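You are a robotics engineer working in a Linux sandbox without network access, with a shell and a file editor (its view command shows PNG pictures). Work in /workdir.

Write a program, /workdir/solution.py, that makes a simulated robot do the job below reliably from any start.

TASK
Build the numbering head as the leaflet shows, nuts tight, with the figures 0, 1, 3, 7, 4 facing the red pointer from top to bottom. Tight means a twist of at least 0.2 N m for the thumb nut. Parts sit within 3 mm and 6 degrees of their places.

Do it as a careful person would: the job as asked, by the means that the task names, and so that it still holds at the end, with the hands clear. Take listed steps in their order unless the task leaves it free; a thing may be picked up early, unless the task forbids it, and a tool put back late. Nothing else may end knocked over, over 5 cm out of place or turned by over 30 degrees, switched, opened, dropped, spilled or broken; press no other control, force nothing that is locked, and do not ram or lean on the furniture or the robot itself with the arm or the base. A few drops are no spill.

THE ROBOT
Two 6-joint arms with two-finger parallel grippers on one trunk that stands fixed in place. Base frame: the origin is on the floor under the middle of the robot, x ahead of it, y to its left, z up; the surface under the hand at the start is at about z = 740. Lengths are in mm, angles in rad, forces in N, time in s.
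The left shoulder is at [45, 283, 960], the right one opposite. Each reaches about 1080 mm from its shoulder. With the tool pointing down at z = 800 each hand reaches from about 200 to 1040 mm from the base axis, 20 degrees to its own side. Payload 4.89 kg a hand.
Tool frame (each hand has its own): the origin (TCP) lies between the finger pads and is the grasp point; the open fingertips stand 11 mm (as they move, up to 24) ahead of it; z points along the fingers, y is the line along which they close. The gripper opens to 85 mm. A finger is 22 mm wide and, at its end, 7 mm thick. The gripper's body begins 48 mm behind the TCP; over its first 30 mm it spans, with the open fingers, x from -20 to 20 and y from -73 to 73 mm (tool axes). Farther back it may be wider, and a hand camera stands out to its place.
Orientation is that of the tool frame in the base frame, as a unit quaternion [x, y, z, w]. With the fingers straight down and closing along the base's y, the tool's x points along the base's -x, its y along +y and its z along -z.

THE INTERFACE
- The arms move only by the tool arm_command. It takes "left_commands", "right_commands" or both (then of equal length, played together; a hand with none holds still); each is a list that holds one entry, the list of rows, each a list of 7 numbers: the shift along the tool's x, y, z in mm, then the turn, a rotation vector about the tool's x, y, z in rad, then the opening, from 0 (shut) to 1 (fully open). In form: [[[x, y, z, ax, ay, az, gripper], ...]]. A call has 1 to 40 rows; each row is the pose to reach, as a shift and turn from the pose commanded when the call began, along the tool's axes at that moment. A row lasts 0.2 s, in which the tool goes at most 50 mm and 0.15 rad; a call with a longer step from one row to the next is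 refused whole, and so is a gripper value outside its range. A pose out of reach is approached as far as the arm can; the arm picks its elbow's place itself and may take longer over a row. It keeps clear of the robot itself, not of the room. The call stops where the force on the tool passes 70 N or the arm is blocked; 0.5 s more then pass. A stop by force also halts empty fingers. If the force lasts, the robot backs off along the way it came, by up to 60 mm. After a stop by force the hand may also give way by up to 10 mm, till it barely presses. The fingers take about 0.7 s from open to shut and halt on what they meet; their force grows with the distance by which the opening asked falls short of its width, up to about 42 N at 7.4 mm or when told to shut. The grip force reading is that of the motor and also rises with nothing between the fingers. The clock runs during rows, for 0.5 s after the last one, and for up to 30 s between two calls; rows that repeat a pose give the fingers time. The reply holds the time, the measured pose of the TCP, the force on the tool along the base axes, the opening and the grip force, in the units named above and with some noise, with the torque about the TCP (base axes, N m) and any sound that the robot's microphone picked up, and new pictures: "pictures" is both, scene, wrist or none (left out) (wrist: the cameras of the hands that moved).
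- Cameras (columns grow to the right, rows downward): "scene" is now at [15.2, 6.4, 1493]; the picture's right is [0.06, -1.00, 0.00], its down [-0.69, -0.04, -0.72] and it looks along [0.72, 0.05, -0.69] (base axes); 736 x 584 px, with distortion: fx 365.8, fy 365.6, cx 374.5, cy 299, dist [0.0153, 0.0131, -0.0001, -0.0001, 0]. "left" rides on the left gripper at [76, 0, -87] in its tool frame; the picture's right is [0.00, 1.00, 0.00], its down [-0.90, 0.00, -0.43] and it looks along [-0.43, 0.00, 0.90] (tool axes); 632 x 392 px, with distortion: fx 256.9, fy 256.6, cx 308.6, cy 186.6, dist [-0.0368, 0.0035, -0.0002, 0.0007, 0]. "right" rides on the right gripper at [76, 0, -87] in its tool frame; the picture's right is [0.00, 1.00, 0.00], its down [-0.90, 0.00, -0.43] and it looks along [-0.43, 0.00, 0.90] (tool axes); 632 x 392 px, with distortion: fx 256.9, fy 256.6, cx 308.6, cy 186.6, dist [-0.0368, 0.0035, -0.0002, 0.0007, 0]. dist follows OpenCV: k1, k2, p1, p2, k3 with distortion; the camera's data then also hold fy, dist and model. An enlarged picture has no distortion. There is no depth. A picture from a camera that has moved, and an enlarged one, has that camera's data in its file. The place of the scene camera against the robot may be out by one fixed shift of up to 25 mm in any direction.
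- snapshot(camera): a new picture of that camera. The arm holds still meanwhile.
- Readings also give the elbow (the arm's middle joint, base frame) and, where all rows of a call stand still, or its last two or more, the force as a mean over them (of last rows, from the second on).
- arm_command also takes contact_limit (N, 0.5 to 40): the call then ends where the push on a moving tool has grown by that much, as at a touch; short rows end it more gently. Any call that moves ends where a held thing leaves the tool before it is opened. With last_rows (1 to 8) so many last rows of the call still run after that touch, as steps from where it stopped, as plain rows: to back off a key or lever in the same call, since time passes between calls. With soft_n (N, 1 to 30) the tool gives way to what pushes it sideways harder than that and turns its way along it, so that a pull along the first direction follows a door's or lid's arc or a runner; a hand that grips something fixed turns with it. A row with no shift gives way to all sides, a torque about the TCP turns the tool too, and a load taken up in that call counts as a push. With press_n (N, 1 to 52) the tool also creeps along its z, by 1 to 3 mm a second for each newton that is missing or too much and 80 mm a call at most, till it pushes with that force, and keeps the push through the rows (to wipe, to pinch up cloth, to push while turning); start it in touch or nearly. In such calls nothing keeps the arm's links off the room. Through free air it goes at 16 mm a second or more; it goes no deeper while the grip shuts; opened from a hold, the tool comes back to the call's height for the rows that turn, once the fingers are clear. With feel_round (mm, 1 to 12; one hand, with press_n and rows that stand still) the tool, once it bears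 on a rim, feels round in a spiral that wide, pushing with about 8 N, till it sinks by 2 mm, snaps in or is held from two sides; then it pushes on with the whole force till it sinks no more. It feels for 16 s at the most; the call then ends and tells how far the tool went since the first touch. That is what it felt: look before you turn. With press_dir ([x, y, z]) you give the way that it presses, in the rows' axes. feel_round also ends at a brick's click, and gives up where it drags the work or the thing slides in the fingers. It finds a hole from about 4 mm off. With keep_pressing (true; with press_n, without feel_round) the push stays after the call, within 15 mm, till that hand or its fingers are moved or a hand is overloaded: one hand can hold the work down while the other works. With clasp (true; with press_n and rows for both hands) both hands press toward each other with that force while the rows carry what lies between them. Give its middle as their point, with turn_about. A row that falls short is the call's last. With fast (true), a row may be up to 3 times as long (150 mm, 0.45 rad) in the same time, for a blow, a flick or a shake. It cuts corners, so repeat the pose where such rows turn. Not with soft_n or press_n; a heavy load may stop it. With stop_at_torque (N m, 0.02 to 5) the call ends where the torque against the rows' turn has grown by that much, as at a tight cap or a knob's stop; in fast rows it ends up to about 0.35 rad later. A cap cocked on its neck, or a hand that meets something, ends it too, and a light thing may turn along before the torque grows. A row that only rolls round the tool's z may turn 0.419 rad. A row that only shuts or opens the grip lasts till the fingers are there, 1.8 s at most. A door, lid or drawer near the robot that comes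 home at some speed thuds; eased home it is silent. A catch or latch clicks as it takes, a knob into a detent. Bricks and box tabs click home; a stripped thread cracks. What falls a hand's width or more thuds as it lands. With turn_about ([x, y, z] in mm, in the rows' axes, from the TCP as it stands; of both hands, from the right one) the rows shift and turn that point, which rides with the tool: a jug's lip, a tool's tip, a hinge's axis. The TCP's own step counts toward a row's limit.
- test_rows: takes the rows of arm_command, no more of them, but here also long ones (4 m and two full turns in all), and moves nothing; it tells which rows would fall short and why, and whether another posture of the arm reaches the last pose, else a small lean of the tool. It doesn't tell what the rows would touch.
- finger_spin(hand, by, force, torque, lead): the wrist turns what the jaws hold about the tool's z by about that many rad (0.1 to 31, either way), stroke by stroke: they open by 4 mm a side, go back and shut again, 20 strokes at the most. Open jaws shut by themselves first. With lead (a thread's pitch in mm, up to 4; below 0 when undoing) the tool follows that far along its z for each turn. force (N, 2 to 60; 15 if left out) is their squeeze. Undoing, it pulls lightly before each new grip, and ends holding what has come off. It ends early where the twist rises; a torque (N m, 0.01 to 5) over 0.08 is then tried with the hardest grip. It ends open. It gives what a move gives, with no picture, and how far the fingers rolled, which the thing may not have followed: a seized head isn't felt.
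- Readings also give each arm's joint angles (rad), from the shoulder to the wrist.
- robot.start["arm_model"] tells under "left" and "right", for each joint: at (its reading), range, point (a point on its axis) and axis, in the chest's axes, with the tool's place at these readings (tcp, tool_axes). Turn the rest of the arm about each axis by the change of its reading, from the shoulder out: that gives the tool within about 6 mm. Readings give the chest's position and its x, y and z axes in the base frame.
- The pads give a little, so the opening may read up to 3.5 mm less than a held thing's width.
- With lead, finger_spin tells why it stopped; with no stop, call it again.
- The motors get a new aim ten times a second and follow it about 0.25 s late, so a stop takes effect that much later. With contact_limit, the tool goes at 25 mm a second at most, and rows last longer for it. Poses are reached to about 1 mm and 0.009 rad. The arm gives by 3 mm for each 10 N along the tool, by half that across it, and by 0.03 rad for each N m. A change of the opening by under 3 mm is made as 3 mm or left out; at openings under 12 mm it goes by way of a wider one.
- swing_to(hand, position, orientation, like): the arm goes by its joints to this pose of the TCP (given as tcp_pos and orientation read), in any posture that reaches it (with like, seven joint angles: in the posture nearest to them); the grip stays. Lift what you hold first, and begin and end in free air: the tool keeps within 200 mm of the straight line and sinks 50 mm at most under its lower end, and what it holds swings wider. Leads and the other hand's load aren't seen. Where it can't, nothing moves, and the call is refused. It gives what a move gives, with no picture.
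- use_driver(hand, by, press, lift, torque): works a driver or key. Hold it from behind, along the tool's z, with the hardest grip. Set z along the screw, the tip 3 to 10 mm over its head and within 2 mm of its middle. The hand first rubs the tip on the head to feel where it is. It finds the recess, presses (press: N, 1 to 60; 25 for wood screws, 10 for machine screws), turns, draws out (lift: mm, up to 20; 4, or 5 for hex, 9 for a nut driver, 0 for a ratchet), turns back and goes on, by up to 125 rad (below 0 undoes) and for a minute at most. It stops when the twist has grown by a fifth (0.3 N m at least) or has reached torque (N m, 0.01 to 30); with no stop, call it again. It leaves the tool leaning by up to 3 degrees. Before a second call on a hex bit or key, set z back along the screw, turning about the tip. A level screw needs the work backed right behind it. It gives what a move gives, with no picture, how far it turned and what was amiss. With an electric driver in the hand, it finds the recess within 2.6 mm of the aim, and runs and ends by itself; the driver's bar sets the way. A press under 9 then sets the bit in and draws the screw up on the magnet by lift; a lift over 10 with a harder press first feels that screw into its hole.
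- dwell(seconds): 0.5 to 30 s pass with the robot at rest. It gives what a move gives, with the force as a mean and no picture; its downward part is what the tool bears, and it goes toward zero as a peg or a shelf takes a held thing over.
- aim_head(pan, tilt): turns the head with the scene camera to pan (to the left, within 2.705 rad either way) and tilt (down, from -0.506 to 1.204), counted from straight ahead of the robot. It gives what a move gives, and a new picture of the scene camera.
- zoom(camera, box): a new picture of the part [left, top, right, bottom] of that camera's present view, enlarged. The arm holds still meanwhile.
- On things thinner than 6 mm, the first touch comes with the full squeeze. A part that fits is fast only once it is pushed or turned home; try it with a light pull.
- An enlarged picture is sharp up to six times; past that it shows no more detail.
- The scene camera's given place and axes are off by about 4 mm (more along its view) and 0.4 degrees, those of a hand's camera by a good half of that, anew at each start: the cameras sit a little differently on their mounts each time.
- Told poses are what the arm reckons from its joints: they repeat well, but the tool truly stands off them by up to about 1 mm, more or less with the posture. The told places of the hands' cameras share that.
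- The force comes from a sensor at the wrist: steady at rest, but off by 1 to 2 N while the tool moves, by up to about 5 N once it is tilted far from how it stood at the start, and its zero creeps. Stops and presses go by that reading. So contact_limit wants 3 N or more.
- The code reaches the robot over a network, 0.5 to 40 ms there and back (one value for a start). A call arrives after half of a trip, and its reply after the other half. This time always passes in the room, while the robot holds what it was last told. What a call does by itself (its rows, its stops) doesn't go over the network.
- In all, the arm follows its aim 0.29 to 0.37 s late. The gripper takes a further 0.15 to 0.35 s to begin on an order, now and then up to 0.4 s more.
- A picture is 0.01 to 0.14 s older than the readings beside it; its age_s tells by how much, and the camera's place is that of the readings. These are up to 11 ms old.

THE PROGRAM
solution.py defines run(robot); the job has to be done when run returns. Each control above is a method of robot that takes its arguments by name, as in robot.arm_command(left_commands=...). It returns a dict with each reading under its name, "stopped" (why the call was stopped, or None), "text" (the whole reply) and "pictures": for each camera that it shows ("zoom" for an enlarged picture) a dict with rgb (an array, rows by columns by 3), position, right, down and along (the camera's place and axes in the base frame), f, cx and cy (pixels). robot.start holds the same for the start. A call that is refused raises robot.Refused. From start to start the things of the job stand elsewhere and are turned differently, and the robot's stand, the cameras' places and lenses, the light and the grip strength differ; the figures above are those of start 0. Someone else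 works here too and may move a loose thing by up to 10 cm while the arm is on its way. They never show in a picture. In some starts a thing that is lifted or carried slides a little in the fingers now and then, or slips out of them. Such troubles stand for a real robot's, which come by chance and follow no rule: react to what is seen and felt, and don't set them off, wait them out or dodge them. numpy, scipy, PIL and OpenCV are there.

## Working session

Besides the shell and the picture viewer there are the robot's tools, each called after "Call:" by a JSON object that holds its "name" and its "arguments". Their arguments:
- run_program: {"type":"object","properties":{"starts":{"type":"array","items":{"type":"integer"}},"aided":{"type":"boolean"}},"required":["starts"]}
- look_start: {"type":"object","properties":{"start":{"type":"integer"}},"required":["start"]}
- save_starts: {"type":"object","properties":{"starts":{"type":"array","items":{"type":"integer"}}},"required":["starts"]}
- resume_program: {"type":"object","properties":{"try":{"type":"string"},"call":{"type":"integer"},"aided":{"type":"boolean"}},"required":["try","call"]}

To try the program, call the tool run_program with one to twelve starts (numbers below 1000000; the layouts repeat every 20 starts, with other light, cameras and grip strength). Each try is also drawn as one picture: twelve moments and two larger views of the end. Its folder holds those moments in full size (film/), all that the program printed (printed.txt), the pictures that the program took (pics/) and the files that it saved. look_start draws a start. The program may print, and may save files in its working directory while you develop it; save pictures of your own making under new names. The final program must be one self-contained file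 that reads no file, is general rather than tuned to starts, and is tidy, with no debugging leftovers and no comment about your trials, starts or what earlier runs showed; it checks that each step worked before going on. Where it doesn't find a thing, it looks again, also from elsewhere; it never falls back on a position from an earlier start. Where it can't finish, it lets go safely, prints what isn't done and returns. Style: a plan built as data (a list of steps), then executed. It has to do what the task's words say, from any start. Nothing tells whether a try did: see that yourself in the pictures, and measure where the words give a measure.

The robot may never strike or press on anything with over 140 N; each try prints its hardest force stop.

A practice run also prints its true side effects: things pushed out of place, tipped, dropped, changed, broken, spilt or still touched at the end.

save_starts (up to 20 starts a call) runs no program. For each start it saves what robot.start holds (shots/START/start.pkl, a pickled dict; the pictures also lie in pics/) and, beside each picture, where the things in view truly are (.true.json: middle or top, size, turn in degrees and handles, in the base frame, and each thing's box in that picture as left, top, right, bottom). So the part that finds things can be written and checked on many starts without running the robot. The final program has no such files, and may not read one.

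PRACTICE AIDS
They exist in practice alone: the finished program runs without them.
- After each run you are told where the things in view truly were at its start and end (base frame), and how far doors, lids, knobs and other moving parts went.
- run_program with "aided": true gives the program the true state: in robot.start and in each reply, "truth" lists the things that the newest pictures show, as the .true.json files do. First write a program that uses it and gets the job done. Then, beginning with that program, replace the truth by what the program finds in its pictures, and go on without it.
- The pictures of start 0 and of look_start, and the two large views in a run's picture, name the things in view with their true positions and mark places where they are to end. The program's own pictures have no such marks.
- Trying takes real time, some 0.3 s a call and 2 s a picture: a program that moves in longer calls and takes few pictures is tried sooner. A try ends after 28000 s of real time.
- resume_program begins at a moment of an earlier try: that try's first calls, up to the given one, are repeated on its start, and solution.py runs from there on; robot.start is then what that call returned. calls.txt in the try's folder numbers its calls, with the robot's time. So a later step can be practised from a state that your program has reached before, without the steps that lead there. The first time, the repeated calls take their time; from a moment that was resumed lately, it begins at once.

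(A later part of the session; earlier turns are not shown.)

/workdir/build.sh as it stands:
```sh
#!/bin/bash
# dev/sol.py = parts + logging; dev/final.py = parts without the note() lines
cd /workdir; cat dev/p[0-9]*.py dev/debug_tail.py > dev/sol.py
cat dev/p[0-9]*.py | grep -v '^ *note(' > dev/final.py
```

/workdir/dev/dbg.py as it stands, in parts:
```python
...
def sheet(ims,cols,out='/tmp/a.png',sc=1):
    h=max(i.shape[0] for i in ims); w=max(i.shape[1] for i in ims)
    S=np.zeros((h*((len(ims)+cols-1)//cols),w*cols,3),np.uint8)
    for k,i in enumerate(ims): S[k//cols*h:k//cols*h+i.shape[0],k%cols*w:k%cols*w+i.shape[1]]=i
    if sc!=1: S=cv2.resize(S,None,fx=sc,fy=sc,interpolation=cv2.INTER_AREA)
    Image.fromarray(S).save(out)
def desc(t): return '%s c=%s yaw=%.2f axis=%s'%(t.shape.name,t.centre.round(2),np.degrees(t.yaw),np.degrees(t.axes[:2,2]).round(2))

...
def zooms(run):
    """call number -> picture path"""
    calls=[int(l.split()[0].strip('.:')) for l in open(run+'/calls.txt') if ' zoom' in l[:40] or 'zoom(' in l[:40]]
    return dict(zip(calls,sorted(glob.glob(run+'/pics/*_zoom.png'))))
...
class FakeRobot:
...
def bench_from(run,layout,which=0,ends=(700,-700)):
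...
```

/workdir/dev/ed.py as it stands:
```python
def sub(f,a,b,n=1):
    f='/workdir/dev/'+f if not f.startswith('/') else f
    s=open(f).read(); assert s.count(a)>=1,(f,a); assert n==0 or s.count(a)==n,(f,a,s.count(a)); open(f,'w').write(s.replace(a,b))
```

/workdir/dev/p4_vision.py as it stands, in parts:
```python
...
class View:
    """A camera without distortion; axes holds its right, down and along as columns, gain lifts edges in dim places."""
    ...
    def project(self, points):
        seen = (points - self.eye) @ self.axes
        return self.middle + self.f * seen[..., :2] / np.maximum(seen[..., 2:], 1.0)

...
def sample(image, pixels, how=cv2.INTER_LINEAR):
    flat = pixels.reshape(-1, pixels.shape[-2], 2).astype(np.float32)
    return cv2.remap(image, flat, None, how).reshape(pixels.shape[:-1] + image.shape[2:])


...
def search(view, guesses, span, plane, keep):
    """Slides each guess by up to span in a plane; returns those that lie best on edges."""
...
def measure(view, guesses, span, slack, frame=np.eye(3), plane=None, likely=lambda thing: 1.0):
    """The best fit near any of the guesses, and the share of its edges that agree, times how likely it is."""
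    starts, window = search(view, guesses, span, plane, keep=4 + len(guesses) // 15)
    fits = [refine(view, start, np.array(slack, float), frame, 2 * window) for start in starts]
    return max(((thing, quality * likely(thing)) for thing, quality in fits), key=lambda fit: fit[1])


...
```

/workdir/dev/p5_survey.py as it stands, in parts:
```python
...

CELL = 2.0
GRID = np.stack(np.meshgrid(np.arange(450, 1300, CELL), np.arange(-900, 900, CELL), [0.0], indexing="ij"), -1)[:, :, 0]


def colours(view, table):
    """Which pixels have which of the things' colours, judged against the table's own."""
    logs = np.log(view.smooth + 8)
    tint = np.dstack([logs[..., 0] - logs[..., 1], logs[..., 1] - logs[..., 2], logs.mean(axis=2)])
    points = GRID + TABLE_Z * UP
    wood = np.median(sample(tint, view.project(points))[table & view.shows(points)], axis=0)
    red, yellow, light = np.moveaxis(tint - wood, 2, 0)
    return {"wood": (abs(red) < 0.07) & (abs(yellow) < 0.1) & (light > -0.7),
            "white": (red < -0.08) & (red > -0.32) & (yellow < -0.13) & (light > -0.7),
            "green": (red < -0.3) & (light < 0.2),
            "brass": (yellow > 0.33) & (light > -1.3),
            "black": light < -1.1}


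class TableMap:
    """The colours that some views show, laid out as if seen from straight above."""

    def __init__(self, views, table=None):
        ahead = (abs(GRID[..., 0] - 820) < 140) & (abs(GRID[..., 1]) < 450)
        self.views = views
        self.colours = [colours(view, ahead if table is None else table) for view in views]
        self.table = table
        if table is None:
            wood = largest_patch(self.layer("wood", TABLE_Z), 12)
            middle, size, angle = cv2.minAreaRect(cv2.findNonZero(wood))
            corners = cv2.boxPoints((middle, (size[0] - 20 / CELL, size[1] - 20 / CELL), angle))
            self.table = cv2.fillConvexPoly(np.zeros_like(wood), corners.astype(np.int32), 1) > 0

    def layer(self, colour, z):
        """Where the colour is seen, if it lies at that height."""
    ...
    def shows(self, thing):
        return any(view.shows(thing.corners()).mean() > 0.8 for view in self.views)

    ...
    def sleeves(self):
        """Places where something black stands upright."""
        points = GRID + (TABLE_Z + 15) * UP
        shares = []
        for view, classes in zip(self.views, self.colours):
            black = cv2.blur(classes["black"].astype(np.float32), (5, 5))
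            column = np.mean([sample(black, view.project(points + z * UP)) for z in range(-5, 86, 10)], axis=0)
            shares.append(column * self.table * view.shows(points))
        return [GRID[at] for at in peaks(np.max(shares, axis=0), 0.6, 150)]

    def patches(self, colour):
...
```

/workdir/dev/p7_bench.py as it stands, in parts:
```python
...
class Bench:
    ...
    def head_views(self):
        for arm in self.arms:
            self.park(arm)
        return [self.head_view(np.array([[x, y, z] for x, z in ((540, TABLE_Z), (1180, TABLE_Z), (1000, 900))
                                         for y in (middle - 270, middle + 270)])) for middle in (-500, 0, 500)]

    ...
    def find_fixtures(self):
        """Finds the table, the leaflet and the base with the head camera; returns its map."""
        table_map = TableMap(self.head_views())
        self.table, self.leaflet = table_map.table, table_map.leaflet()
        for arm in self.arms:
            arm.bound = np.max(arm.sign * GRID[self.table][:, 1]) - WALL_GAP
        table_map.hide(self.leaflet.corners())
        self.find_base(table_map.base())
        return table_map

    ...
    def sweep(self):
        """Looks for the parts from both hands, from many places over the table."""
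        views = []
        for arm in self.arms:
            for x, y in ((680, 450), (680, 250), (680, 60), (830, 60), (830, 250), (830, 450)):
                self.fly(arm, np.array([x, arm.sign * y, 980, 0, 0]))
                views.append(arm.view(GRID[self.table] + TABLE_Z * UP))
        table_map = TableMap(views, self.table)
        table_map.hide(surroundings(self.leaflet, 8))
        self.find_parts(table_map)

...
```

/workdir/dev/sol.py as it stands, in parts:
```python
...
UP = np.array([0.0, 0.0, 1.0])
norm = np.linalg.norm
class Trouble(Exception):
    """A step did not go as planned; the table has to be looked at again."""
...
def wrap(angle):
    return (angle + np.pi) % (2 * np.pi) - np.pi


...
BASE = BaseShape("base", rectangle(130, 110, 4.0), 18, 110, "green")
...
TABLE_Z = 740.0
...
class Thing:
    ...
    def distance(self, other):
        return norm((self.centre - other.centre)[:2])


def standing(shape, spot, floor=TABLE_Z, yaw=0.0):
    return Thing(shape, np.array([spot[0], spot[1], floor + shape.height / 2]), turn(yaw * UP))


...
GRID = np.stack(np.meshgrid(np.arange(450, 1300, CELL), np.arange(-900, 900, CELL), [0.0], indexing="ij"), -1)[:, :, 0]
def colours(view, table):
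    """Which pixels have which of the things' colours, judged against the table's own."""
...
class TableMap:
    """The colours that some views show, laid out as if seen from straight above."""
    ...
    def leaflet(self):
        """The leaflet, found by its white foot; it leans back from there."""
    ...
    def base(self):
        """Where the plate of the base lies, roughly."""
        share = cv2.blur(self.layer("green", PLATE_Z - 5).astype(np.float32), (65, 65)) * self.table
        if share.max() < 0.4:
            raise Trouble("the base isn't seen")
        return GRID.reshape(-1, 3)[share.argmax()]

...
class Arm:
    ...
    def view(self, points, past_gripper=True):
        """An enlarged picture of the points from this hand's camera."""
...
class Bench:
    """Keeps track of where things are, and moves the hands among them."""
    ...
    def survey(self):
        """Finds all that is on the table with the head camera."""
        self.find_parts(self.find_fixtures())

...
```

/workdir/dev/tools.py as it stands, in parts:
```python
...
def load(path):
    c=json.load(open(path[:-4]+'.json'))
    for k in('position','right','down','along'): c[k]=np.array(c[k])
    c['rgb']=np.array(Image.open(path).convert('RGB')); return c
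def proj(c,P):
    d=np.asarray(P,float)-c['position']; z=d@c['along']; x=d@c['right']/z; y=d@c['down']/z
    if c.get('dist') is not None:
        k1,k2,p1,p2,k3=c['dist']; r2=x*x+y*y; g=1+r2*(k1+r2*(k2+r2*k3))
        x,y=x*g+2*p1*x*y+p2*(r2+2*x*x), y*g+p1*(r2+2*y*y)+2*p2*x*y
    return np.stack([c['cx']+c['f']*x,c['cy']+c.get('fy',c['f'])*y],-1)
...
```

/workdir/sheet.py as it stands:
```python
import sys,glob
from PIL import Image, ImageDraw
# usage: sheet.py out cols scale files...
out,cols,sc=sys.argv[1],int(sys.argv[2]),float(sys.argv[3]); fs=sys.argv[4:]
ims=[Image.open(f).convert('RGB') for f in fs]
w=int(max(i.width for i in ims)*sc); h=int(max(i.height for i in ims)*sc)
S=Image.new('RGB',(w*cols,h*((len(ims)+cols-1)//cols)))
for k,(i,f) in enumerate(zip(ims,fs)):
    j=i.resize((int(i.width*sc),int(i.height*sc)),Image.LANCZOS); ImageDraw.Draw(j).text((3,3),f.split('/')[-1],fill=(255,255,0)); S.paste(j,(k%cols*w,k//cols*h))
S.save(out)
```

```bash
cd /workdir && cat > dev/t_bright.py <<'E'
from tools import *
import glob,os
rows=[]
for d in sorted(glob.glob('/workdir/shots/*'))+sorted(glob.glob('/workdir/runs/01[4-8]*')):
    try: m=[np.array(Image.open(d+'/pics/000_%s.png'%c).convert('RGB')) for c in('scene','left','right')]
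    except Exception as e: continue
    rows.append((os.path.basename(d),[ (int(np.median(x)),int(100*(x.max(axis=2)>=254).mean())) for x in m]))
for k in range(3):
    s=sorted(rows,key=lambda r:r[1][k][0])
    print(k,[(r[0],r[1][k]) for r in s[:4]],'...',[(r[0],r[1][k]) for r in s[-4:]])
print(len(rows))
print([r for r in rows if '29' in r[0] or r[0] in('9','2009')])
E
cd dev && python3 t_bright.py
```

```text
0 [('018_start32', (85, 0)), ('3', (91, 0)), ('6', (94, 0)), ('18', (96, 1))] ... [('018_start33', (144, 3)), ('018_start39', (144, 0)), ('2000', (153, 5)), ('20', (179, 14))]
1 [('2013', (77, 0)), ('14', (81, 1)), ('2008', (83, 0)), ('6', (84, 0))] ... [('2010', (140, 2)), ('1003', (143, 4)), ('2005', (143, 4)), ('23', (143, 9))]
2 [('018_start29', (19, 0)), ('14', (44, 0)), ('018_start32', (58, 0)), ('018_start78', (65, 0))] ... [('1003', (115, 0)), ('016_start35', (116, 8)), ('018_start39', (121, 2)), ('8', (132, 12))]
72
[('2009', [(121, 3), (119, 0), (88, 1)]), ('9', [(139, 0), (92, 0), (106, 0)]), ('018_start29', [(104, 1), (124, 19), (19, 0)])]
```

```bash
cd /workdir && head -30 runs/018_start30/calls.txt | tr '\n' ';'; echo; head -14 runs/018_start30/log.txt | cut -c1-200; ls runs/018_start30/pics | head -30 | tr '\n' ' '; ls dev; ls runs | tr '\n' ' '
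```

```text
1 2.5 s arm_command;2 5.3 s arm_command;3 6.5 s aim_head;4 6.5 s zoom;5 6.5 s zoom;6 6.6 s zoom;7 7.5 s zoom;8 15.6 s arm_command;9 15.6 s zoom;10 19.3 s arm_command;11 19.3 s zoom;12 25.1 s arm_command;13 25.2 s zoom;14 29.8 s arm_command;15 34.4 s arm_command;16 34.4 s zoom;17 37.8 s arm_command;18 37.8 s zoom;19 43.7 s arm_command;20 43.7 s zoom;21 48.5 s arm_command;22 48.5 s zoom;23 48.5 s zoom;24 48.5 s zoom;25 49.4 s zoom;26 54.5 s arm_command;27 58.9 s arm_command;28 59.0 s zoom;29 60.6 s arm_command;30 60.6 s zoom;
0 t0 STEP find the base and the parts
7 t6 base base[734.46  40.51 758.33] y-0.2 a[0.  0.1] 0.69
9 t16 base base[734.42  27.27 750.31] y-0.6 a[-0.2  0.1] 0.84
11 t19 base base[734.72  26.09 749.94] y-0.8 a[-0.1 -0. ] 0.81
13 t25 base base[733.13  27.6  749.95] y-0.7 a[-0.1  0. ] 0.79
13 t25 eye error [-0.43  1.02 -1.04]
16 t34 base base[732.    27.02 749.31] y-0.5 a[0.1 0. ] 0.83
18 t38 base base[732.7   27.81 749.03] y-0.4 a[0.1 0. ] 0.83
20 t44 base base[733.18  26.62 749.1 ] y-0.5 a[-0.1  0.2] 0.75
20 t44 eye error [ 0.51  0.07 -0.16]
20 t44 head shift [ -1.34 -13.38  -9.39]
25 t48 base base[732.94  27.1  749.08] y-0.2 a[0.1 0.1] 0.70
25 t48 survey base[732.94  27.1  749.08] y-0.2 a[0.1 0.1] leaflet[1064.79  120.83  872.16] y-1.4 a[-50.8   1.3] board[ 868.98 -199.62  744.  ] y11.4 a[0. 0.] disc[790.78 284.88 746.5 ] y1.1 a[0. 0.] d
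25 t48 STEP bring the base within reach
000_left.json 000_left.png 000_right.json 000_right.png 000_scene.json 000_scene.png 004_scene.json 004_scene.png 005_zoom.json 005_zoom.png 006_zoom.json 006_zoom.png 007_zoom.json 007_zoom.png 008_zoom.json 008_zoom.png 011_zoom.json 011_zoom.png 013_zoom.json 013_zoom.png 016_zoom.json 016_zoom.png 020_zoom.json 020_zoom.png 022_zoom.json 022_zoom.png 025_zoom.json 025_zoom.png 027_zoom.json 027_zoom.png brief.py
dbg.py
debug_tail.py
e1.py
e2.py
e3.py
e4.py
e5.py
e6.py
ed.py
final.py
lib0.py
mc.py
mon.sh
offline.py
old
p1_head.py
p2_geom.py
p3_shapes.py
p4_vision.py
p5_survey.py
p6_arm.py
p7_bench.py
p8_plan.py
p9_job.py
resume_tail.py
sol.py
t1.py
t2.py
t3.py
t4.py
t5.py
t6.py
t7.py
t8.py
t_bright.py
t_gain.py
t_noise.py
tools.py
002_start0 003_start0 004_start0 006_start0 007_start0 008_start1 008_start2 008_start3 008_start4 008_start5 008_start6 009_start14 009_start15 009_start18 009_start3 009_start5 009_start6 009_start7 010_start0 011_start0 012_start0 013_start0 014_start21 014_start22 014_start24 014_start26 015_start24 016_start25 016_start27 016_start28 016_start34 016_start35 016_start38 016_start44 016_start63 017_start45 017_start48 017_start54 017_start58 017_start64 017_start83 018_start29 018_start30 018_start31 018_start32 018_start33 018_start36 018_start37 018_start39 018_start40 018_start78 
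```

```bash
cd /workdir && python3 sheet.py /tmp/a.png 3 0.8 shots/20/pics/000_scene.png shots/20/pics/000_left.png shots/20/pics/000_right.png runs/018_start29/pics/000_scene.png runs/018_start29/pics/000_left.png runs/018_start29/pics/000_right.png
```

```text
(no output)
```

View /tmp/a.png

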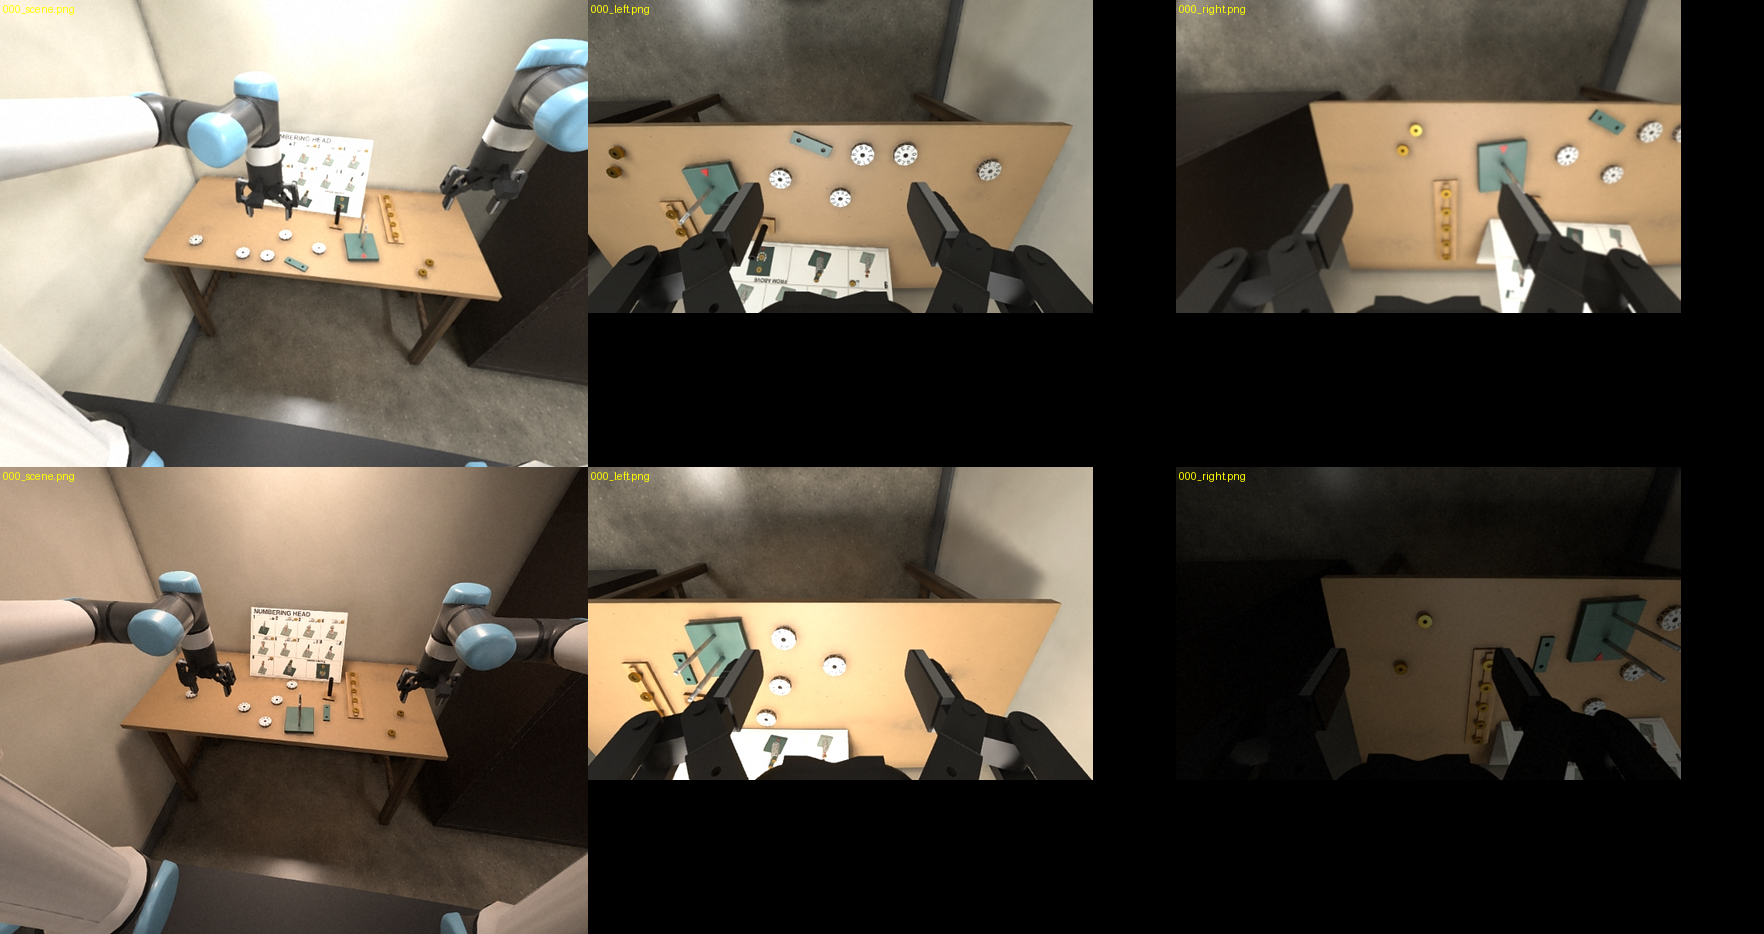

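```bash
cd /workdir && cat > dev/t_expo.py <<'E'
from dbg import *
import glob,re,sys
from multiprocessing import Pool
from collections import Counter
cv2.setNumThreads(1)
def expose(c,level,cast=(1,1,1)):
    c=dict(c)
    if level:
        x=c['rgb'].astype(np.float32)*level*np.array(cast)
        if level<1: x=x+cv2.GaussianBlur(np.random.randn(*x.shape).astype(np.float32),(0,0),0.6)*2.0
        c['rgb']=np.clip(x,0,255).astype(np.uint8)
    return c
def one(a):
    run,target=a
    z=zooms(run); log=open(run+'/log.txt').read().split('\n')
    l=[l for l in log if ' survey ' in l][0]; k=int(l.split()[0])
    shift=np.array(re.search(r'head shift \[(.*)\]',[l for l in log if 'head shift' in l][0])[1].split(),float)
    ref=bench_from(run,0)
    pics=[load(z[i]) for i in range(k-3,k+1)]
    v=View(pics[1]); wood=np.median(sample(v.smooth,v.project(GRID[150:230,350:550]+TABLE_Z*UP)).reshape(-1,3),axis=0)
    level=target/wood[0] if target else 0
    views=[View(expose(p,level),p['position']+shift) for p in pics]
    b=Bench(FakeRobot(0)); b.head_views=lambda: views[:3]; b.head_view=lambda p: views[3]
    try:
        b.survey()
    except Trouble as t: return run[-11:],target,str(t)
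    miss=[t.shape.name for t in ref.loose if not any(o.shape is t.shape and o.distance(t)<8 for o in b.loose)]
    extra=[o.shape.name for o in b.loose if not any(o.shape is t.shape and o.distance(t)<8 for t in ref.loose)]
    return run[-11:],target,'wood %d'%wood[0],'base %.1f'%b.base.distance(ref.base),'leaf %.0f'%b.leaflet.distance(ref.leaflet),'area %d'%(b.table.sum()/1000),miss,extra
runs=sorted(glob.glob('/workdir/runs/01[78]_*'))
with Pool(4) as p:
    for r in p.imap(one,[(r,t) for t in map(int,sys.argv[1:]) for r in runs]): print(*r)
E
cd dev && nproc && time python3 t_expo.py 0 60 290
```

```text
2
017_start45 0 wood 173 base 0.2 leaf 0 area 161 [] []
017_start48 0 wood 163 base 0.1 leaf 0 area 163 [] []
017_start54 0 wood 167 base 0.1 leaf 0 area 161 [] []
017_start58 0 wood 177 base 0.5 leaf 0 area 168 [] []
017_start64 0 wood 177 base 0.1 leaf 0 area 164 [] ['distance sleeve']
017_start83 0 wood 178 base 0.4 leaf 0 area 164 [] []
018_start29 0 the base isn't seen clearly
018_start30 0 wood 173 base 0.1 leaf 0 area 163 [] []
018_start31 0 wood 171 base 0.4 leaf 0 area 164 [] []
018_start32 0 wood 151 base 2.6 leaf 0 area 156 [] []
018_start33 0 wood 198 base 3.1 leaf 0 area 167 [] []
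018_start36 0 wood 194 base 0.1 leaf 0 area 164 [] ['distance sleeve']
018_start37 0 wood 168 base 0.0 leaf 0 area 163 [] []
018_start39 0 wood 154 base 0.1 leaf 0 area 163 [] ['distance sleeve']
018_start40 0 wood 163 base 0.2 leaf 0 area 162 [] []
018_start78 0 wood 196 base 6.1 leaf 0 area 163 [] []
017_start45 60 wood 173 base 0.1 leaf 0 area 161 [] []
017_start48 60 wood 163 base 7.2 leaf 0 area 162 [] []
017_start54 60 wood 167 base 0.0 leaf 0 area 162 [] []
017_start58 60 wood 177 base 0.3 leaf 2 area 169 [] []
017_start64 60 wood 177 base 0.0 leaf 2 area 163 [] []
017_start83 60 wood 178 base 0.9 leaf 2 area 164 [] []
018_start29 60 wood 194 base 2.2 leaf 3 area 162 [] []
018_start30 60 wood 173 base 0.2 leaf 0 area 163 [] []
018_start31 60 wood 171 base 0.7 leaf 1 area 164 [] []
018_start32 60 wood 151 base 2.6 leaf 0 area 156 [] []
018_start33 60 wood 198 base 3.2 leaf 2 area 168 [] []
018_start36 60 wood 194 base 0.0 leaf 2 area 165 [] []
018_start37 60 wood 168 base 0.0 leaf 0 area 163 [] []
018_start39 60 wood 154 base 0.1 leaf 3 area 163 [] []
018_start40 60 wood 163 base 0.2 leaf 0 area 162 [] []
018_start78 60 the base isn't seen clearly
017_start45 290 the base isn't seen
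017_start48 290 the base isn't seen
017_start54 290 wood 167 base 0.3 leaf 128 area 62 ['figure disc', 'figure disc', 'figure disc', 'figure disc', 'figure disc', 'spacer ring', 'spacer ring', 'spacer ring', 'spacer ring', 'spacer ring', 'thumb nut'] ['spacer ring', 'spacer ring', 'thumb nut']
017_start58 290 wood 177 base 3.3 leaf 6 area 158 [] []
017_start64 290 the base isn't seen
017_start83 290 wood 178 base 1.1 leaf 2 area 154 ['top cheek'] []
018_start29 290 the base isn't seen
018_start30 290 the base isn't seen
018_start31 290 the base isn't seen
018_start32 290 the leaflet isn't seen
018_start33 290 the leaflet isn't seen
018_start36 290 the base isn't seen
018_start37 290 the base isn't seen
018_start39 290 the leaflet isn't seen
018_start40 290 wood 163 base 2.6 leaf 2 area 162 ['top cheek'] []
018_start78 290 wood 196 base 5.6 leaf 4 area 163 [] []
real	3m7.843s
user	6m2.402s
sys	0m6.240s
```

```bash
cd /workdir && cat > dev/t_bright.py <<'E'
from tools import *
import glob,os
rows=[]
X,Y=np.meshgrid(np.arange(680,860,6.),np.arange(-600,600,6.)); P=np.stack([X,Y,0*X+740],-1).reshape(-1,3)
seen=set()
for d in sorted(glob.glob('/workdir/shots/*'))+sorted(glob.glob('/workdir/runs/0*')):
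    n=int(os.path.basename(d).split('start')[-1])
    if n in seen or not os.path.exists(d+'/pics/000_left.png'): continue
    seen.add(n); r=[]
    for cam in('scene','left','right'):
        c=load(d+'/pics/000_%s.png'%cam); uv=proj(c,P).round().astype(int); h,w=c['rgb'].shape[:2]
        uv=uv[(uv[:,0]>=0)&(uv[:,0]<w)&(uv[:,1]>=0)&(uv[:,1]<h)]
        v=c['rgb'][uv[:,1],uv[:,0]].astype(float); v=v[v[:,0]>1.3*v[:,2]+3]
        r.append(np.median(v,axis=0).astype(int))
    rows.append((n,r))
for k in range(3):
    s=sorted(rows,key=lambda r:r[1][k].sum())
    print(k,[(r[0],*map(int,r[1][k])) for r in s[:5]],'\n   ...',[(r[0],*map(int,r[1][k])) for r in s[-6:]])
print(len(rows))
E
cd dev && python3 t_bright.py
```

```text
0 [(2012, 142, 112, 80), (25, 143, 116, 81), (28, 147, 120, 88), (7, 146, 122, 92), (2018, 153, 124, 87)] 
   ... [(63, 203, 167, 119), (2000, 214, 168, 119), (2009, 216, 168, 118), (2017, 204, 177, 128), (33, 211, 175, 129), (20, 241, 196, 145)]
1 [(2006, 173, 133, 91), (6, 175, 137, 92), (64, 179, 136, 91), (2007, 179, 137, 92), (2002, 169, 139, 101)] 
   ... [(33, 233, 188, 137), (39, 227, 192, 149), (3, 245, 193, 136), (23, 243, 205, 153), (2003, 249, 207, 148), (29, 255, 215, 154)]
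2 [(29, 76, 61, 42), (30, 163, 129, 90), (2016, 166, 132, 95), (14, 166, 137, 107), (37, 180, 137, 93)] 
   ... [(4, 229, 191, 139), (35, 240, 187, 132), (43, 218, 195, 152), (39, 232, 196, 156), (8, 245, 196, 147), (2014, 246, 203, 150)]
72
```

```bash
cd /workdir && cat > /tmp/e.py <<'E'
import sys; sys.path.insert(0,'/workdir/dev')
from ed import sub
f='/workdir/dev/p5_survey.py'
sub(f,"""    red, yellow, light = np.moveaxis(tint - wood, 2, 0)
    return {"wood": (abs(red) < 0.07) & (abs(yellow) < 0.1) & (light > -0.7),
""","""    if wood[2] + (2 * wood[0] + wood[1]) / 3 > np.log(BURNT + 8):
        wood[0] = max(wood[0], WOOD_REDNESS)
    red, yellow, light = np.moveaxis(tint - wood, 2, 0)
    return {"wood": ((abs(red) < 0.07) | (view.smooth[..., 0] > BURNT)) & (abs(yellow) < 0.1) & (light > -0.7),
""")
sub(f,"""CELL = 2.0
""","""CELL = 2.0
BURNT, WOOD_REDNESS = 248.0, 0.19
""")
f='/workdir/dev/t_expo.py'
sub(f,"extra=[o.shape.name for","extra=[desc(o) for")
E
python3 /tmp/e.py && ./build.sh && cd dev && time python3 t_expo.py 0 255 290
```

```text
017_start45 0 wood 173 base 0.2 leaf 0 area 161 [] []
017_start48 0 wood 163 base 0.1 leaf 0 area 163 [] []
017_start54 0 wood 167 base 0.1 leaf 0 area 161 [] []
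017_start58 0 wood 177 base 0.5 leaf 0 area 168 [] []
017_start64 0 wood 177 base 0.1 leaf 0 area 164 [] ['distance sleeve c=[ 849.55 -560.77  785.  ] yaw=-0.12 axis=[0. 0.]']
017_start83 0 wood 178 base 0.4 leaf 0 area 164 [] []
018_start29 0 the base isn't seen clearly
018_start30 0 wood 173 base 0.1 leaf 0 area 163 [] []
018_start31 0 wood 171 base 0.4 leaf 0 area 164 [] []
018_start32 0 wood 151 base 2.6 leaf 0 area 156 [] []
018_start33 0 wood 198 base 3.1 leaf 0 area 167 [] []
018_start36 0 wood 194 base 0.1 leaf 0 area 164 [] ['distance sleeve c=[ 825.65 -609.31  785.  ] yaw=0.11 axis=[0. 0.]']
018_start37 0 wood 168 base 0.0 leaf 0 area 163 [] []
018_start39 0 wood 154 base 0.1 leaf 0 area 163 [] ['distance sleeve c=[ 834.07 -612.82  785.  ] yaw=0.04 axis=[0. 0.]']
018_start40 0 wood 163 base 0.2 leaf 0 area 162 [] []
018_start78 0 wood 196 base 6.1 leaf 0 area 163 [] []
017_start45 255 wood 173 base 0.2 leaf 0 area 161 [] []
017_start48 255 wood 163 base 0.3 leaf 0 area 163 [] []
017_start54 255 wood 167 base 0.1 leaf 0 area 162 [] []
017_start58 255 wood 177 base 3.1 leaf 2 area 169 [] []
017_start64 255 wood 177 base 0.1 leaf 0 area 163 [] ['distance sleeve c=[ 843.59 -556.81  785.  ] yaw=0.08 axis=[0. 0.]']
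017_start83 255 wood 178 base 0.6 leaf 0 area 164 [] []
018_start29 255 wood 194 base 7.4 leaf 0 area 162 [] []
018_start30 255 wood 173 base 0.1 leaf 0 area 163 [] []
018_start31 255 wood 171 base 0.2 leaf 1 area 164 [] []
018_start32 255 wood 151 base 2.2 leaf 1 area 128 ['figure disc', 'figure disc'] ['distance sleeve c=[ 767.5  -499.85  785.  ] yaw=1.25 axis=[0. 0.]']
018_start33 255 wood 198 base 2.7 leaf 0 area 167 [] []
018_start36 255 wood 194 base 0.3 leaf 0 area 164 [] ['distance sleeve c=[ 825.63 -609.29  785.  ] yaw=0.06 axis=[0. 0.]']
018_start37 255 wood 168 base 0.1 leaf 0 area 162 [] ['distance sleeve c=[ 816.51 -562.29  785.  ] yaw=-0.62 axis=[0. 0.]']
018_start39 255 wood 154 base 3.6 leaf 0 area 163 [] []
018_start40 255 wood 163 base 0.3 leaf 0 area 162 [] []
018_start78 255 wood 196 base 6.0 leaf 0 area 163 [] []
017_start45 290 the base isn't seen
017_start48 290 wood 163 base 1.2 leaf 0 area 159 [] []
017_start54 290 wood 167 base 0.3 leaf 0 area 134 ['figure disc'] []
017_start58 290 wood 177 base 3.4 leaf 2 area 169 [] ['distance sleeve c=[ 880.27 -663.2   785.  ] yaw=0.28 axis=[0. 0.]']
017_start64 290 the base isn't seen
017_start83 290 wood 178 base 1.1 leaf 0 area 164 [] []
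018_start29 290 the base isn't seen
018_start30 290 wood 173 base 0.1 leaf 0 area 163 [] []
018_start31 290 the base isn't seen
018_start32 290 the leaflet isn't seen
018_start33 290 wood 198 base 2.1 leaf 0 area 167 [] []
018_start36 290 wood 194 base 0.4 leaf 0 area 160 [] ['distance sleeve c=[ 825.69 -609.31  785.  ] yaw=-0.03 axis=[0. 0.]']
018_start37 290 wood 168 base 0.3 leaf 0 area 138 [] []
018_start39 290 wood 154 base 3.7 leaf 0 area 160 [] []
018_start40 290 wood 163 base 2.5 leaf 0 area 162 [] []
018_start78 290 wood 196 base 8.2 leaf 0 area 163 [] []
real	3m35.693s
user	6m55.807s
sys	0m5.996s
```

```bash
cd /workdir && cat > dev/t_expo2.py <<'E'
from dbg import *
import re,sys
exec(open('t_expo.py').read().split('def one')[0].split('cv2.setNumThreads(1)')[1])
ims=[]
for name,target,j in [a.split(',') for a in sys.argv[1:]]:
    run=glob.glob('/workdir/runs/01[78]_start'+name)[0]; target=int(target)
    z=zooms(run); log=open(run+'/log.txt').read().split('\n')
    l=[l for l in log if ' survey ' in l][0]; k=int(l.split()[0])
    shift=np.array(re.search(r'head shift \[(.*)\]',[l for l in log if 'head shift' in l][0])[1].split(),float)
    pics=[load(z[i]) for i in range(k-3,k+1)]
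    v=View(pics[1]); wood=np.median(sample(v.smooth,v.project(GRID[150:230,350:550]+TABLE_Z*UP)).reshape(-1,3),axis=0)
    level=target/wood[0] if target else 0
    views=[View(expose(p,level),p['position']+shift) for p in pics]
    m=TableMap(views[:3]); v=views[int(j)]; ims.append(v.rgb)
    c=m.colours[min(2,int(j))]; im=np.zeros(c['wood'].shape+(3,),np.uint8)+90
    for key,col in dict(wood=(200,150,100),white=(255,255,255),green=(0,200,0),brass=(255,255,0),black=(0,0,0)).items(): im[c[key]]=col
    ims.append(im)
sheet(ims,4,sc=0.65)
E
cd dev && python3 t_expo2.py 36,0,0 32,255,2 45,290,1 29,290,1 32,290,1 29,0,3
```

```text
(no output)
```

View /tmp/a.png

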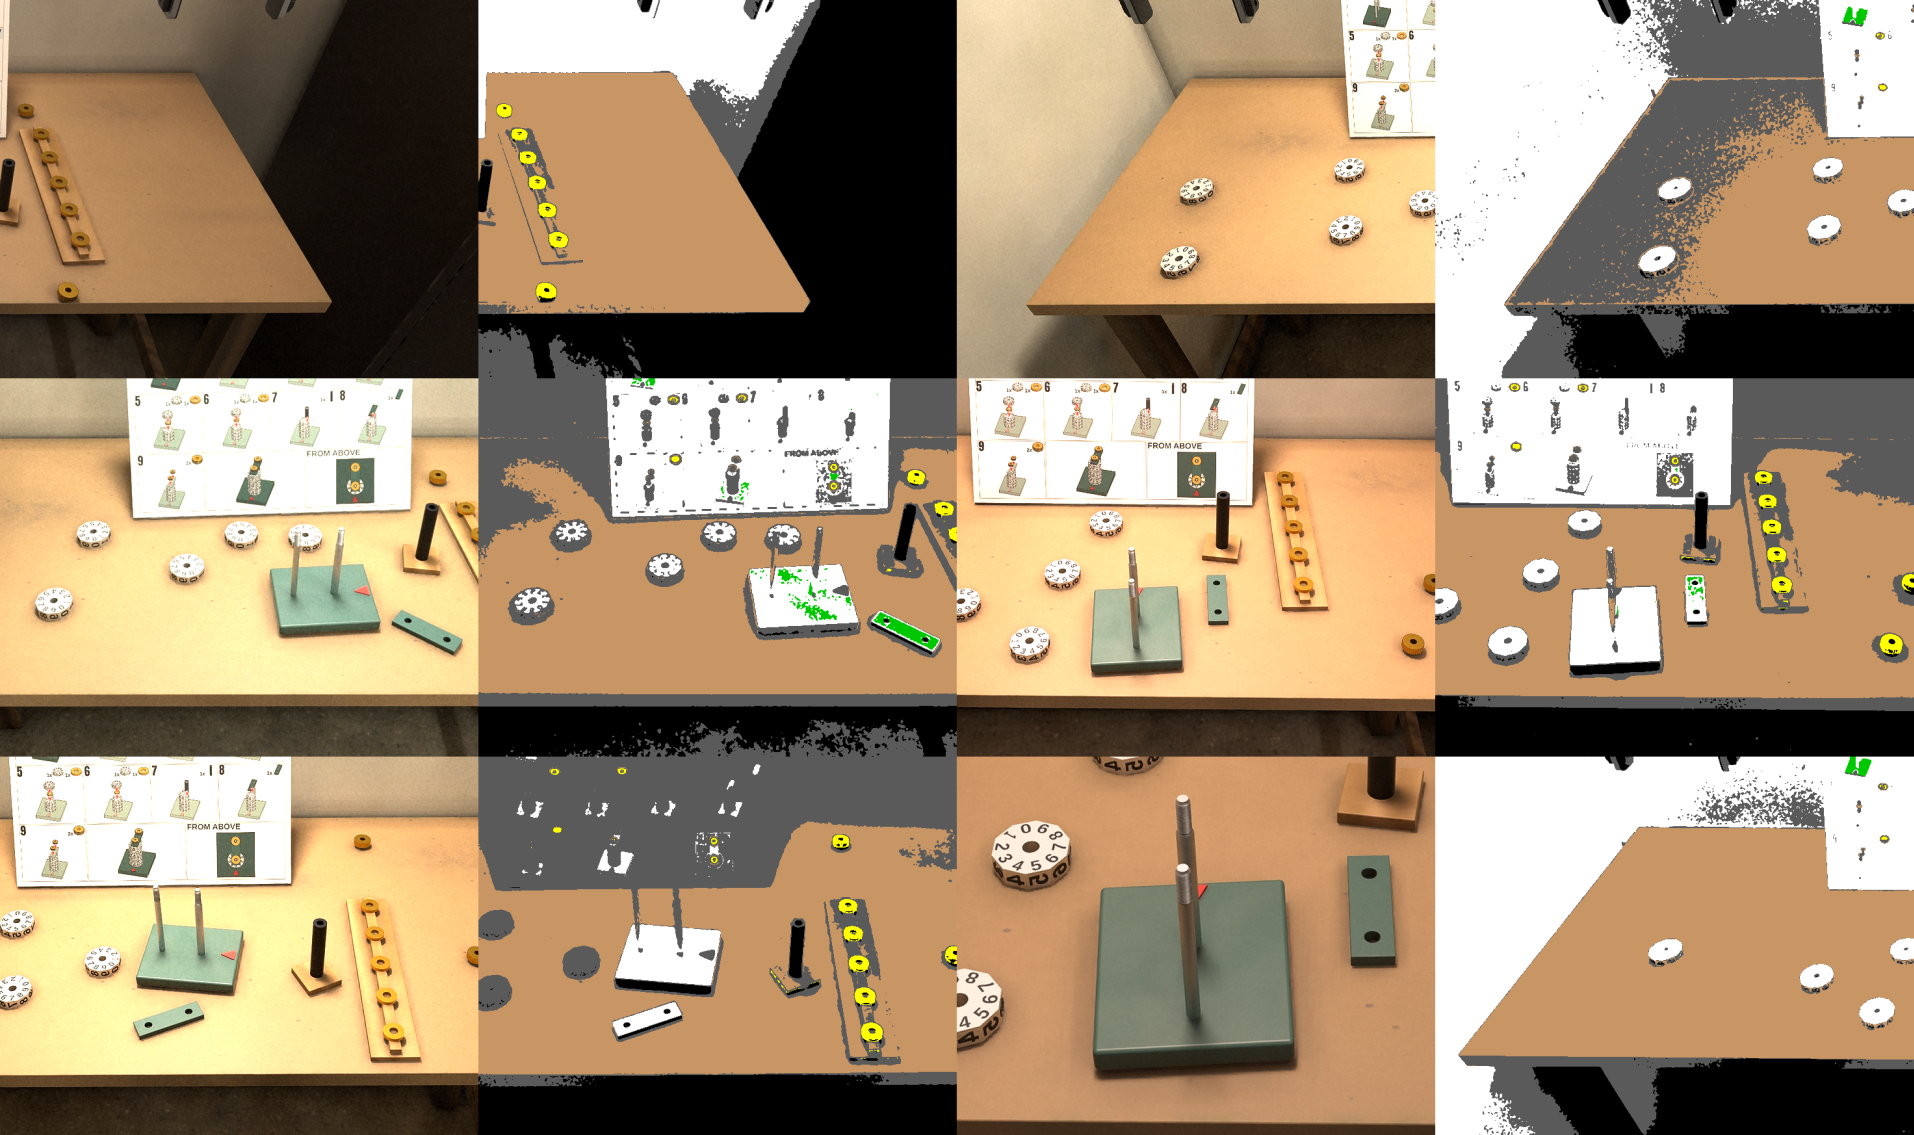

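```bash
cd /workdir && cat > /tmp/e.py <<'E'
import sys; sys.path.insert(0,'/workdir/dev')
from ed import sub
f='/workdir/dev/p5_survey.py'
s=open(f).read()
a=s.index('def colours'); b=s.index('class TableMap')
s=s[:a]+'''def tint(rgb):
    """Redness, yellowness and lightness."""
    logs = np.log(rgb + 8)
    return np.stack([logs[..., 0] - logs[..., 1], logs[..., 1] - logs[..., 2], logs.mean(axis=-1)], axis=-1)


def colours(views, table):
    """For each of one camera's views, which pixels have which of the things' colours, judged against the table's."""
    points = GRID + TABLE_Z * UP
    samples = [sample(view.smooth, view.project(points))[table & view.shows(points)] for view in views]
    wood = np.vstack(samples)
    wood = wood[wood[:, 0] > 1.2 * wood[:, 2]]
    if not len(wood):
        raise Trouble("the table isn't seen")
    hue = np.median(tint(wood[wood[:, 0] <= max(BURNT, wood[:, 0].min())]), axis=0)[:2]
    for view, seen in zip(views, samples):
        red, yellow, light = np.moveaxis(tint(view.smooth) - [*hue, np.median(tint(seen)[:, 2])], 2, 0)
        burnt = view.smooth > BURNT
        yield {"wood": ((abs(red) < 0.07) | burnt[..., 0]) & (abs(yellow) < 0.1) & (light > -0.7),
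               "white": (red < -0.08) & (red > -0.32) & (yellow < -0.13) & (light > -0.7) | burnt[..., 2],
               "green": (red < -0.3) & (light < 0.2) & ~burnt[..., 0],
               "brass": (yellow > 0.33) & (light > -1.3),
               "black": light < -1.1}


'''+s[b:]
open(f,'w').write(s)
sub(f,"BURNT, WOOD_REDNESS = 248.0, 0.19\n","BURNT = 248.0\n")
sub(f,'''    """The colours that some views show, laid out as if seen from straight above."""

    def __init__(self, views, table=None):
        ahead = (abs(GRID[..., 0] - 820) < 140) & (abs(GRID[..., 1]) < 450)
        self.views = views
        self.colours = [colours(view, ahead if table is None else table) for view in views]
''','''    """The colours that some cameras' views show, laid out as if seen from straight above."""

    def __init__(self, cameras, table=None):
        ahead = (abs(GRID[..., 0] - 820) < 140) & (abs(GRID[..., 1]) < 520)
        self.views = [view for views in cameras for view in views]
        self.colours = [classes for views in cameras for classes in colours(views, ahead if table is None else table)]
''')
sub(f,'''            column = np.mean([sample(black, view.project(points + z * UP)) for z in range(-5, 86, 10)], axis=0)
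            shares.append(column * self.table * view.shows(points))
''','''            column = np.mean([sample(black, view.project(points + z * UP)) for z in range(-5, 86, 10)], axis=0)
            beside = np.maximum(*(np.roll(column, cells, axis=1) for cells in (-12, 12)))
            shares.append((column - 0.6 * beside) * self.table * view.shows(points))
''')
f='/workdir/dev/p7_bench.py'
sub(f,"TableMap(self.head_views())","TableMap([self.head_views()])")
sub(f,'''        views = []
        for arm in self.arms:
            for x, y''','''        cameras = [[], []]
        for arm, views in zip(self.arms, cameras):
            for x, y''')
sub(f,"TableMap(views, self.table)","TableMap(cameras, self.table)")
sub('/workdir/dev/t_expo2.py',"TableMap(views[:3])","TableMap([views[:3]])")
E
python3 /tmp/e.py && ./build.sh && cd dev && time python3 t_expo.py 0 290 55
```

```text
017_start45 0 wood 173 base 0.2 leaf 0 area 161 [] []
017_start48 0 wood 163 base 0.1 leaf 0 area 163 [] []
017_start54 0 wood 167 base 0.1 leaf 0 area 161 [] []
017_start58 0 wood 177 base 0.5 leaf 0 area 169 [] []
017_start64 0 wood 177 base 0.1 leaf 0 area 164 [] []
017_start83 0 wood 178 base 0.4 leaf 0 area 164 [] []
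018_start29 0 the base isn't seen clearly
018_start30 0 wood 173 base 0.1 leaf 0 area 163 [] []
018_start31 0 wood 171 base 0.4 leaf 0 area 165 [] []
018_start32 0 wood 151 base 2.6 leaf 0 area 156 [] []
018_start33 0 wood 198 base 3.1 leaf 2 area 167 [] []
018_start36 0 wood 194 base 0.1 leaf 0 area 164 [] []
018_start37 0 wood 168 base 0.0 leaf 0 area 162 [] []
018_start39 0 wood 154 base 0.1 leaf 0 area 163 [] []
018_start40 0 wood 163 base 0.2 leaf 0 area 163 [] []
018_start78 0 wood 196 base 6.1 leaf 0 area 163 [] []
017_start45 290 wood 173 base 0.3 leaf 0 area 160 [] []
017_start48 290 wood 163 base 1.2 leaf 0 area 163 [] []
017_start54 290 wood 167 base 0.2 leaf 0 area 162 [] []
017_start58 290 wood 177 base 3.4 leaf 0 area 168 [] []
017_start64 290 wood 177 base 0.2 leaf 0 area 162 [] []
017_start83 290 wood 178 base 1.1 leaf 0 area 164 [] []
018_start29 290 wood 194 base 5.0 leaf 0 area 162 [] []
018_start30 290 wood 173 base 0.1 leaf 0 area 162 [] []
018_start31 290 wood 171 base 0.3 leaf 0 area 165 [] []
018_start32 290 wood 151 base 2.3 leaf 1 area 156 [] []
018_start33 290 wood 198 base 2.1 leaf 2 area 167 [] []
018_start36 290 wood 194 base 0.4 leaf 0 area 164 [] []
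018_start37 290 wood 168 base 0.3 leaf 2 area 163 [] []
018_start39 290 wood 154 base 3.7 leaf 0 area 163 [] []
018_start40 290 wood 163 base 2.6 leaf 2 area 162 [] []
018_start78 290 wood 196 base 5.7 leaf 0 area 163 [] []
017_start45 55 wood 173 base 0.2 leaf 0 area 159 [] []
017_start48 55 wood 163 base 0.0 leaf 0 area 162 [] []
017_start54 55 wood 167 base 0.1 leaf 0 area 162 [] []
017_start58 55 wood 177 base 0.2 leaf 0 area 169 [] []
017_start64 55 wood 177 base 0.0 leaf 2 area 163 [] []
017_start83 55 wood 178 base 0.3 leaf 2 area 164 [] []
018_start29 55 wood 194 base 6.2 leaf 2 area 165 [] []
018_start30 55 wood 173 base 0.0 leaf 0 area 163 [] []
018_start31 55 wood 171 base 0.3 leaf 1 area 164 [] []
018_start32 55 wood 151 base 2.5 leaf 0 area 156 [] []
018_start33 55 wood 198 base 3.5 leaf 2 area 167 [] []
018_start36 55 wood 194 base 0.0 leaf 0 area 164 [] []
018_start37 55 wood 168 base 0.0 leaf 0 area 163 [] []
018_start39 55 wood 154 base 0.1 leaf 3 area 163 [] []
018_start40 55 wood 163 base 0.2 leaf 0 area 162 [] []
018_start78 55 the base isn't seen clearly
real	3m46.955s
user	7m14.720s
sys	0m8.:00s
```

```bash
cd /workdir && cat > dev/t_base.py <<'E'
from dbg import *
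import re,sys
ims=[]
for run in sorted(glob.glob('/workdir/runs/01[678]_*')):
    z=zooms(run); log=open(run+'/log.txt').read().split('\n') if glob.glob(run+'/log.txt') else []
    ls=[l for l in log if ' survey ' in l]
    if not ls: continue
    k=int(ls[0].split()[0]); ref=bench_from(run,0)
    shift=np.array(re.search(r'head shift \[(.*)\]',[l for l in log if 'head shift' in l][0])[1].split(),float)
    out=[]
    for trial in range(4):
        p=load(z[k]); err=np.random.RandomState(trial).randn(3); err*=25/norm(err)*(trial>0)
        v=View(p,p['position']+shift+err)
        spot=ref.base.centre+err-(v.eye-ref.base.centre-err)*err[2]/(v.eye-ref.base.centre-err)[2]+np.random.randn(3)*3
        guesses=[standing(BASE,spot,yaw=y) for y in np.arange(48)*np.pi/24]
        base,q=measure(v,guesses,25,(5,5,120/8,0.003,0.003,0.05),likely=lambda base: np.exp(-((base.centre - guesses[0].centre)[2] / 120) ** 2))
        out.append('q%.2f yaw%4.0f d%4.1f'%(q,np.degrees(wrap(base.yaw-ref.base.yaw)),norm(base.centre-err-ref.base.centre)))
    print(run[-11:],'%4.0f'%np.degrees(ref.base.yaw),' | '.join(out))
E
cd dev && time python3 t_base.py
```

```text
Traceback (most recent call last):
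  File "/workdir/dev/t_base.py", line 5, in <module>
    z=zooms(run); log=open(run+'/log.txt').read().split('\n') if glob.glob(run+'/log.txt') else []
  File "/workdir/dev/dbg.py", line 30, in zooms
    calls=[int(l.split()[0].strip('.:')) for l in open(run+'/calls.txt') if ' zoom' in l[:40] or 'zoom(' in l[:40]]
                                                  ~~~~^^^^^^^^^^^^^^^^^^
FileNotFoundError: [Errno 2] No such file or directory: '/workdir/runs/016_start25/calls.txt'

real	0m0.737s
user	0m0.742s
sys	0m0.105s
```

```bash
cd /workdir/dev && sed -i "s#runs/01\[678\]_#runs/01[78]_#" t_base.py && time python3 t_base.py
```

```text
017_start45  -86 q0.73 yaw   0 d 0.2 | q0.72 yaw   0 d 0.6 | q0.61 yaw   3 d12.6 | q0.72 yaw   0 d 0.3
017_start48 -169 q0.76 yaw  -0 d 0.0 | q0.47 yaw   2 d 9.7 | q0.41 yaw   2 d35.3 | q0.76 yaw  -0 d 0.1
017_start54   32 q0.85 yaw  -0 d 0.1 | q0.71 yaw  -0 d15.2 | q0.71 yaw  -0 d19.0 | q0.85 yaw  -0 d 0.1
017_start58 -175 q0.77 yaw  -0 d 0.8 | q0.76 yaw  -0 d 0.0 | q0.42 yaw  -7 d21.8 | q0.77 yaw  -0 d 1.9
017_start64   20 q0.85 yaw   0 d 0.1 | q0.85 yaw   0 d 0.0 | q0.76 yaw  -0 d20.1 | q0.85 yaw   0 d 0.2
017_start83    3 q0.69 yaw  -0 d 0.4 | q0.68 yaw  -0 d 0.6 | q0.35 yaw   4 d19.6 | q0.69 yaw  -0 d 0.6
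018_start29    4 q0.42 yaw   2 d 2.7 | q0.47 yaw   2 d15.2 | q0.46 yaw   2 d28.6 | q0.42 yaw   2 d 1.4
018_start30   -0 q0.70 yaw   0 d 0.2 | q0.70 yaw   0 d 0.5 | q0.52 yaw   0 d46.7 | q0.70 yaw   0 d 0.1
018_start31   -2 q0.70 yaw   0 d 0.6 | q0.70 yaw   0 d 1.6 | q0.57 yaw   0 d43.9 | q0.70 yaw   0 d 0.1
018_start32  -97 q0.83 yaw   0 d 3.4 | q0.82 yaw   0 d 3.2 | q0.78 yaw   0 d 2.8 | q0.83 yaw   0 d 3.4
018_start33   19 q0.50 yaw  -4 d 3.3 | q0.49 yaw  -4 d17.2 | q0.48 yaw  -4 d37.8 | q0.50 yaw  -4 d 2.9
018_start36  127 q0.83 yaw   0 d 0.2 | q0.82 yaw   0 d 0.1 | q0.58 yaw   2 d25.4 | q0.83 yaw   0 d 0.2
018_start37  143 q0.86 yaw  -0 d 0.1 | q0.86 yaw  -0 d 0.1 | q0.59 yaw   1 d29.5 | q0.86 yaw  -0 d 0.1
018_start39  168 q0.82 yaw   0 d 0.2 | q0.47 yaw  -1 d 8.9 | q0.45 yaw   3 d31.3 | q0.82 yaw   0 d 0.2
018_start40 -172 q0.76 yaw  -0 d 0.3 | q0.78 yaw  -0 d 9.4 | q0.76 yaw  -0 d10.0 | q0.76 yaw  -0 d 0.2
018_start78 -176 q0.83 yaw  -0 d10.2 | q0.84 yaw  -0 d10.6 | q0.42 yaw  -3 d33.4 | q0.83 yaw  -0 d10.1
real	4m40.620s
user	4m26.214s
sys	0m9.923s
```

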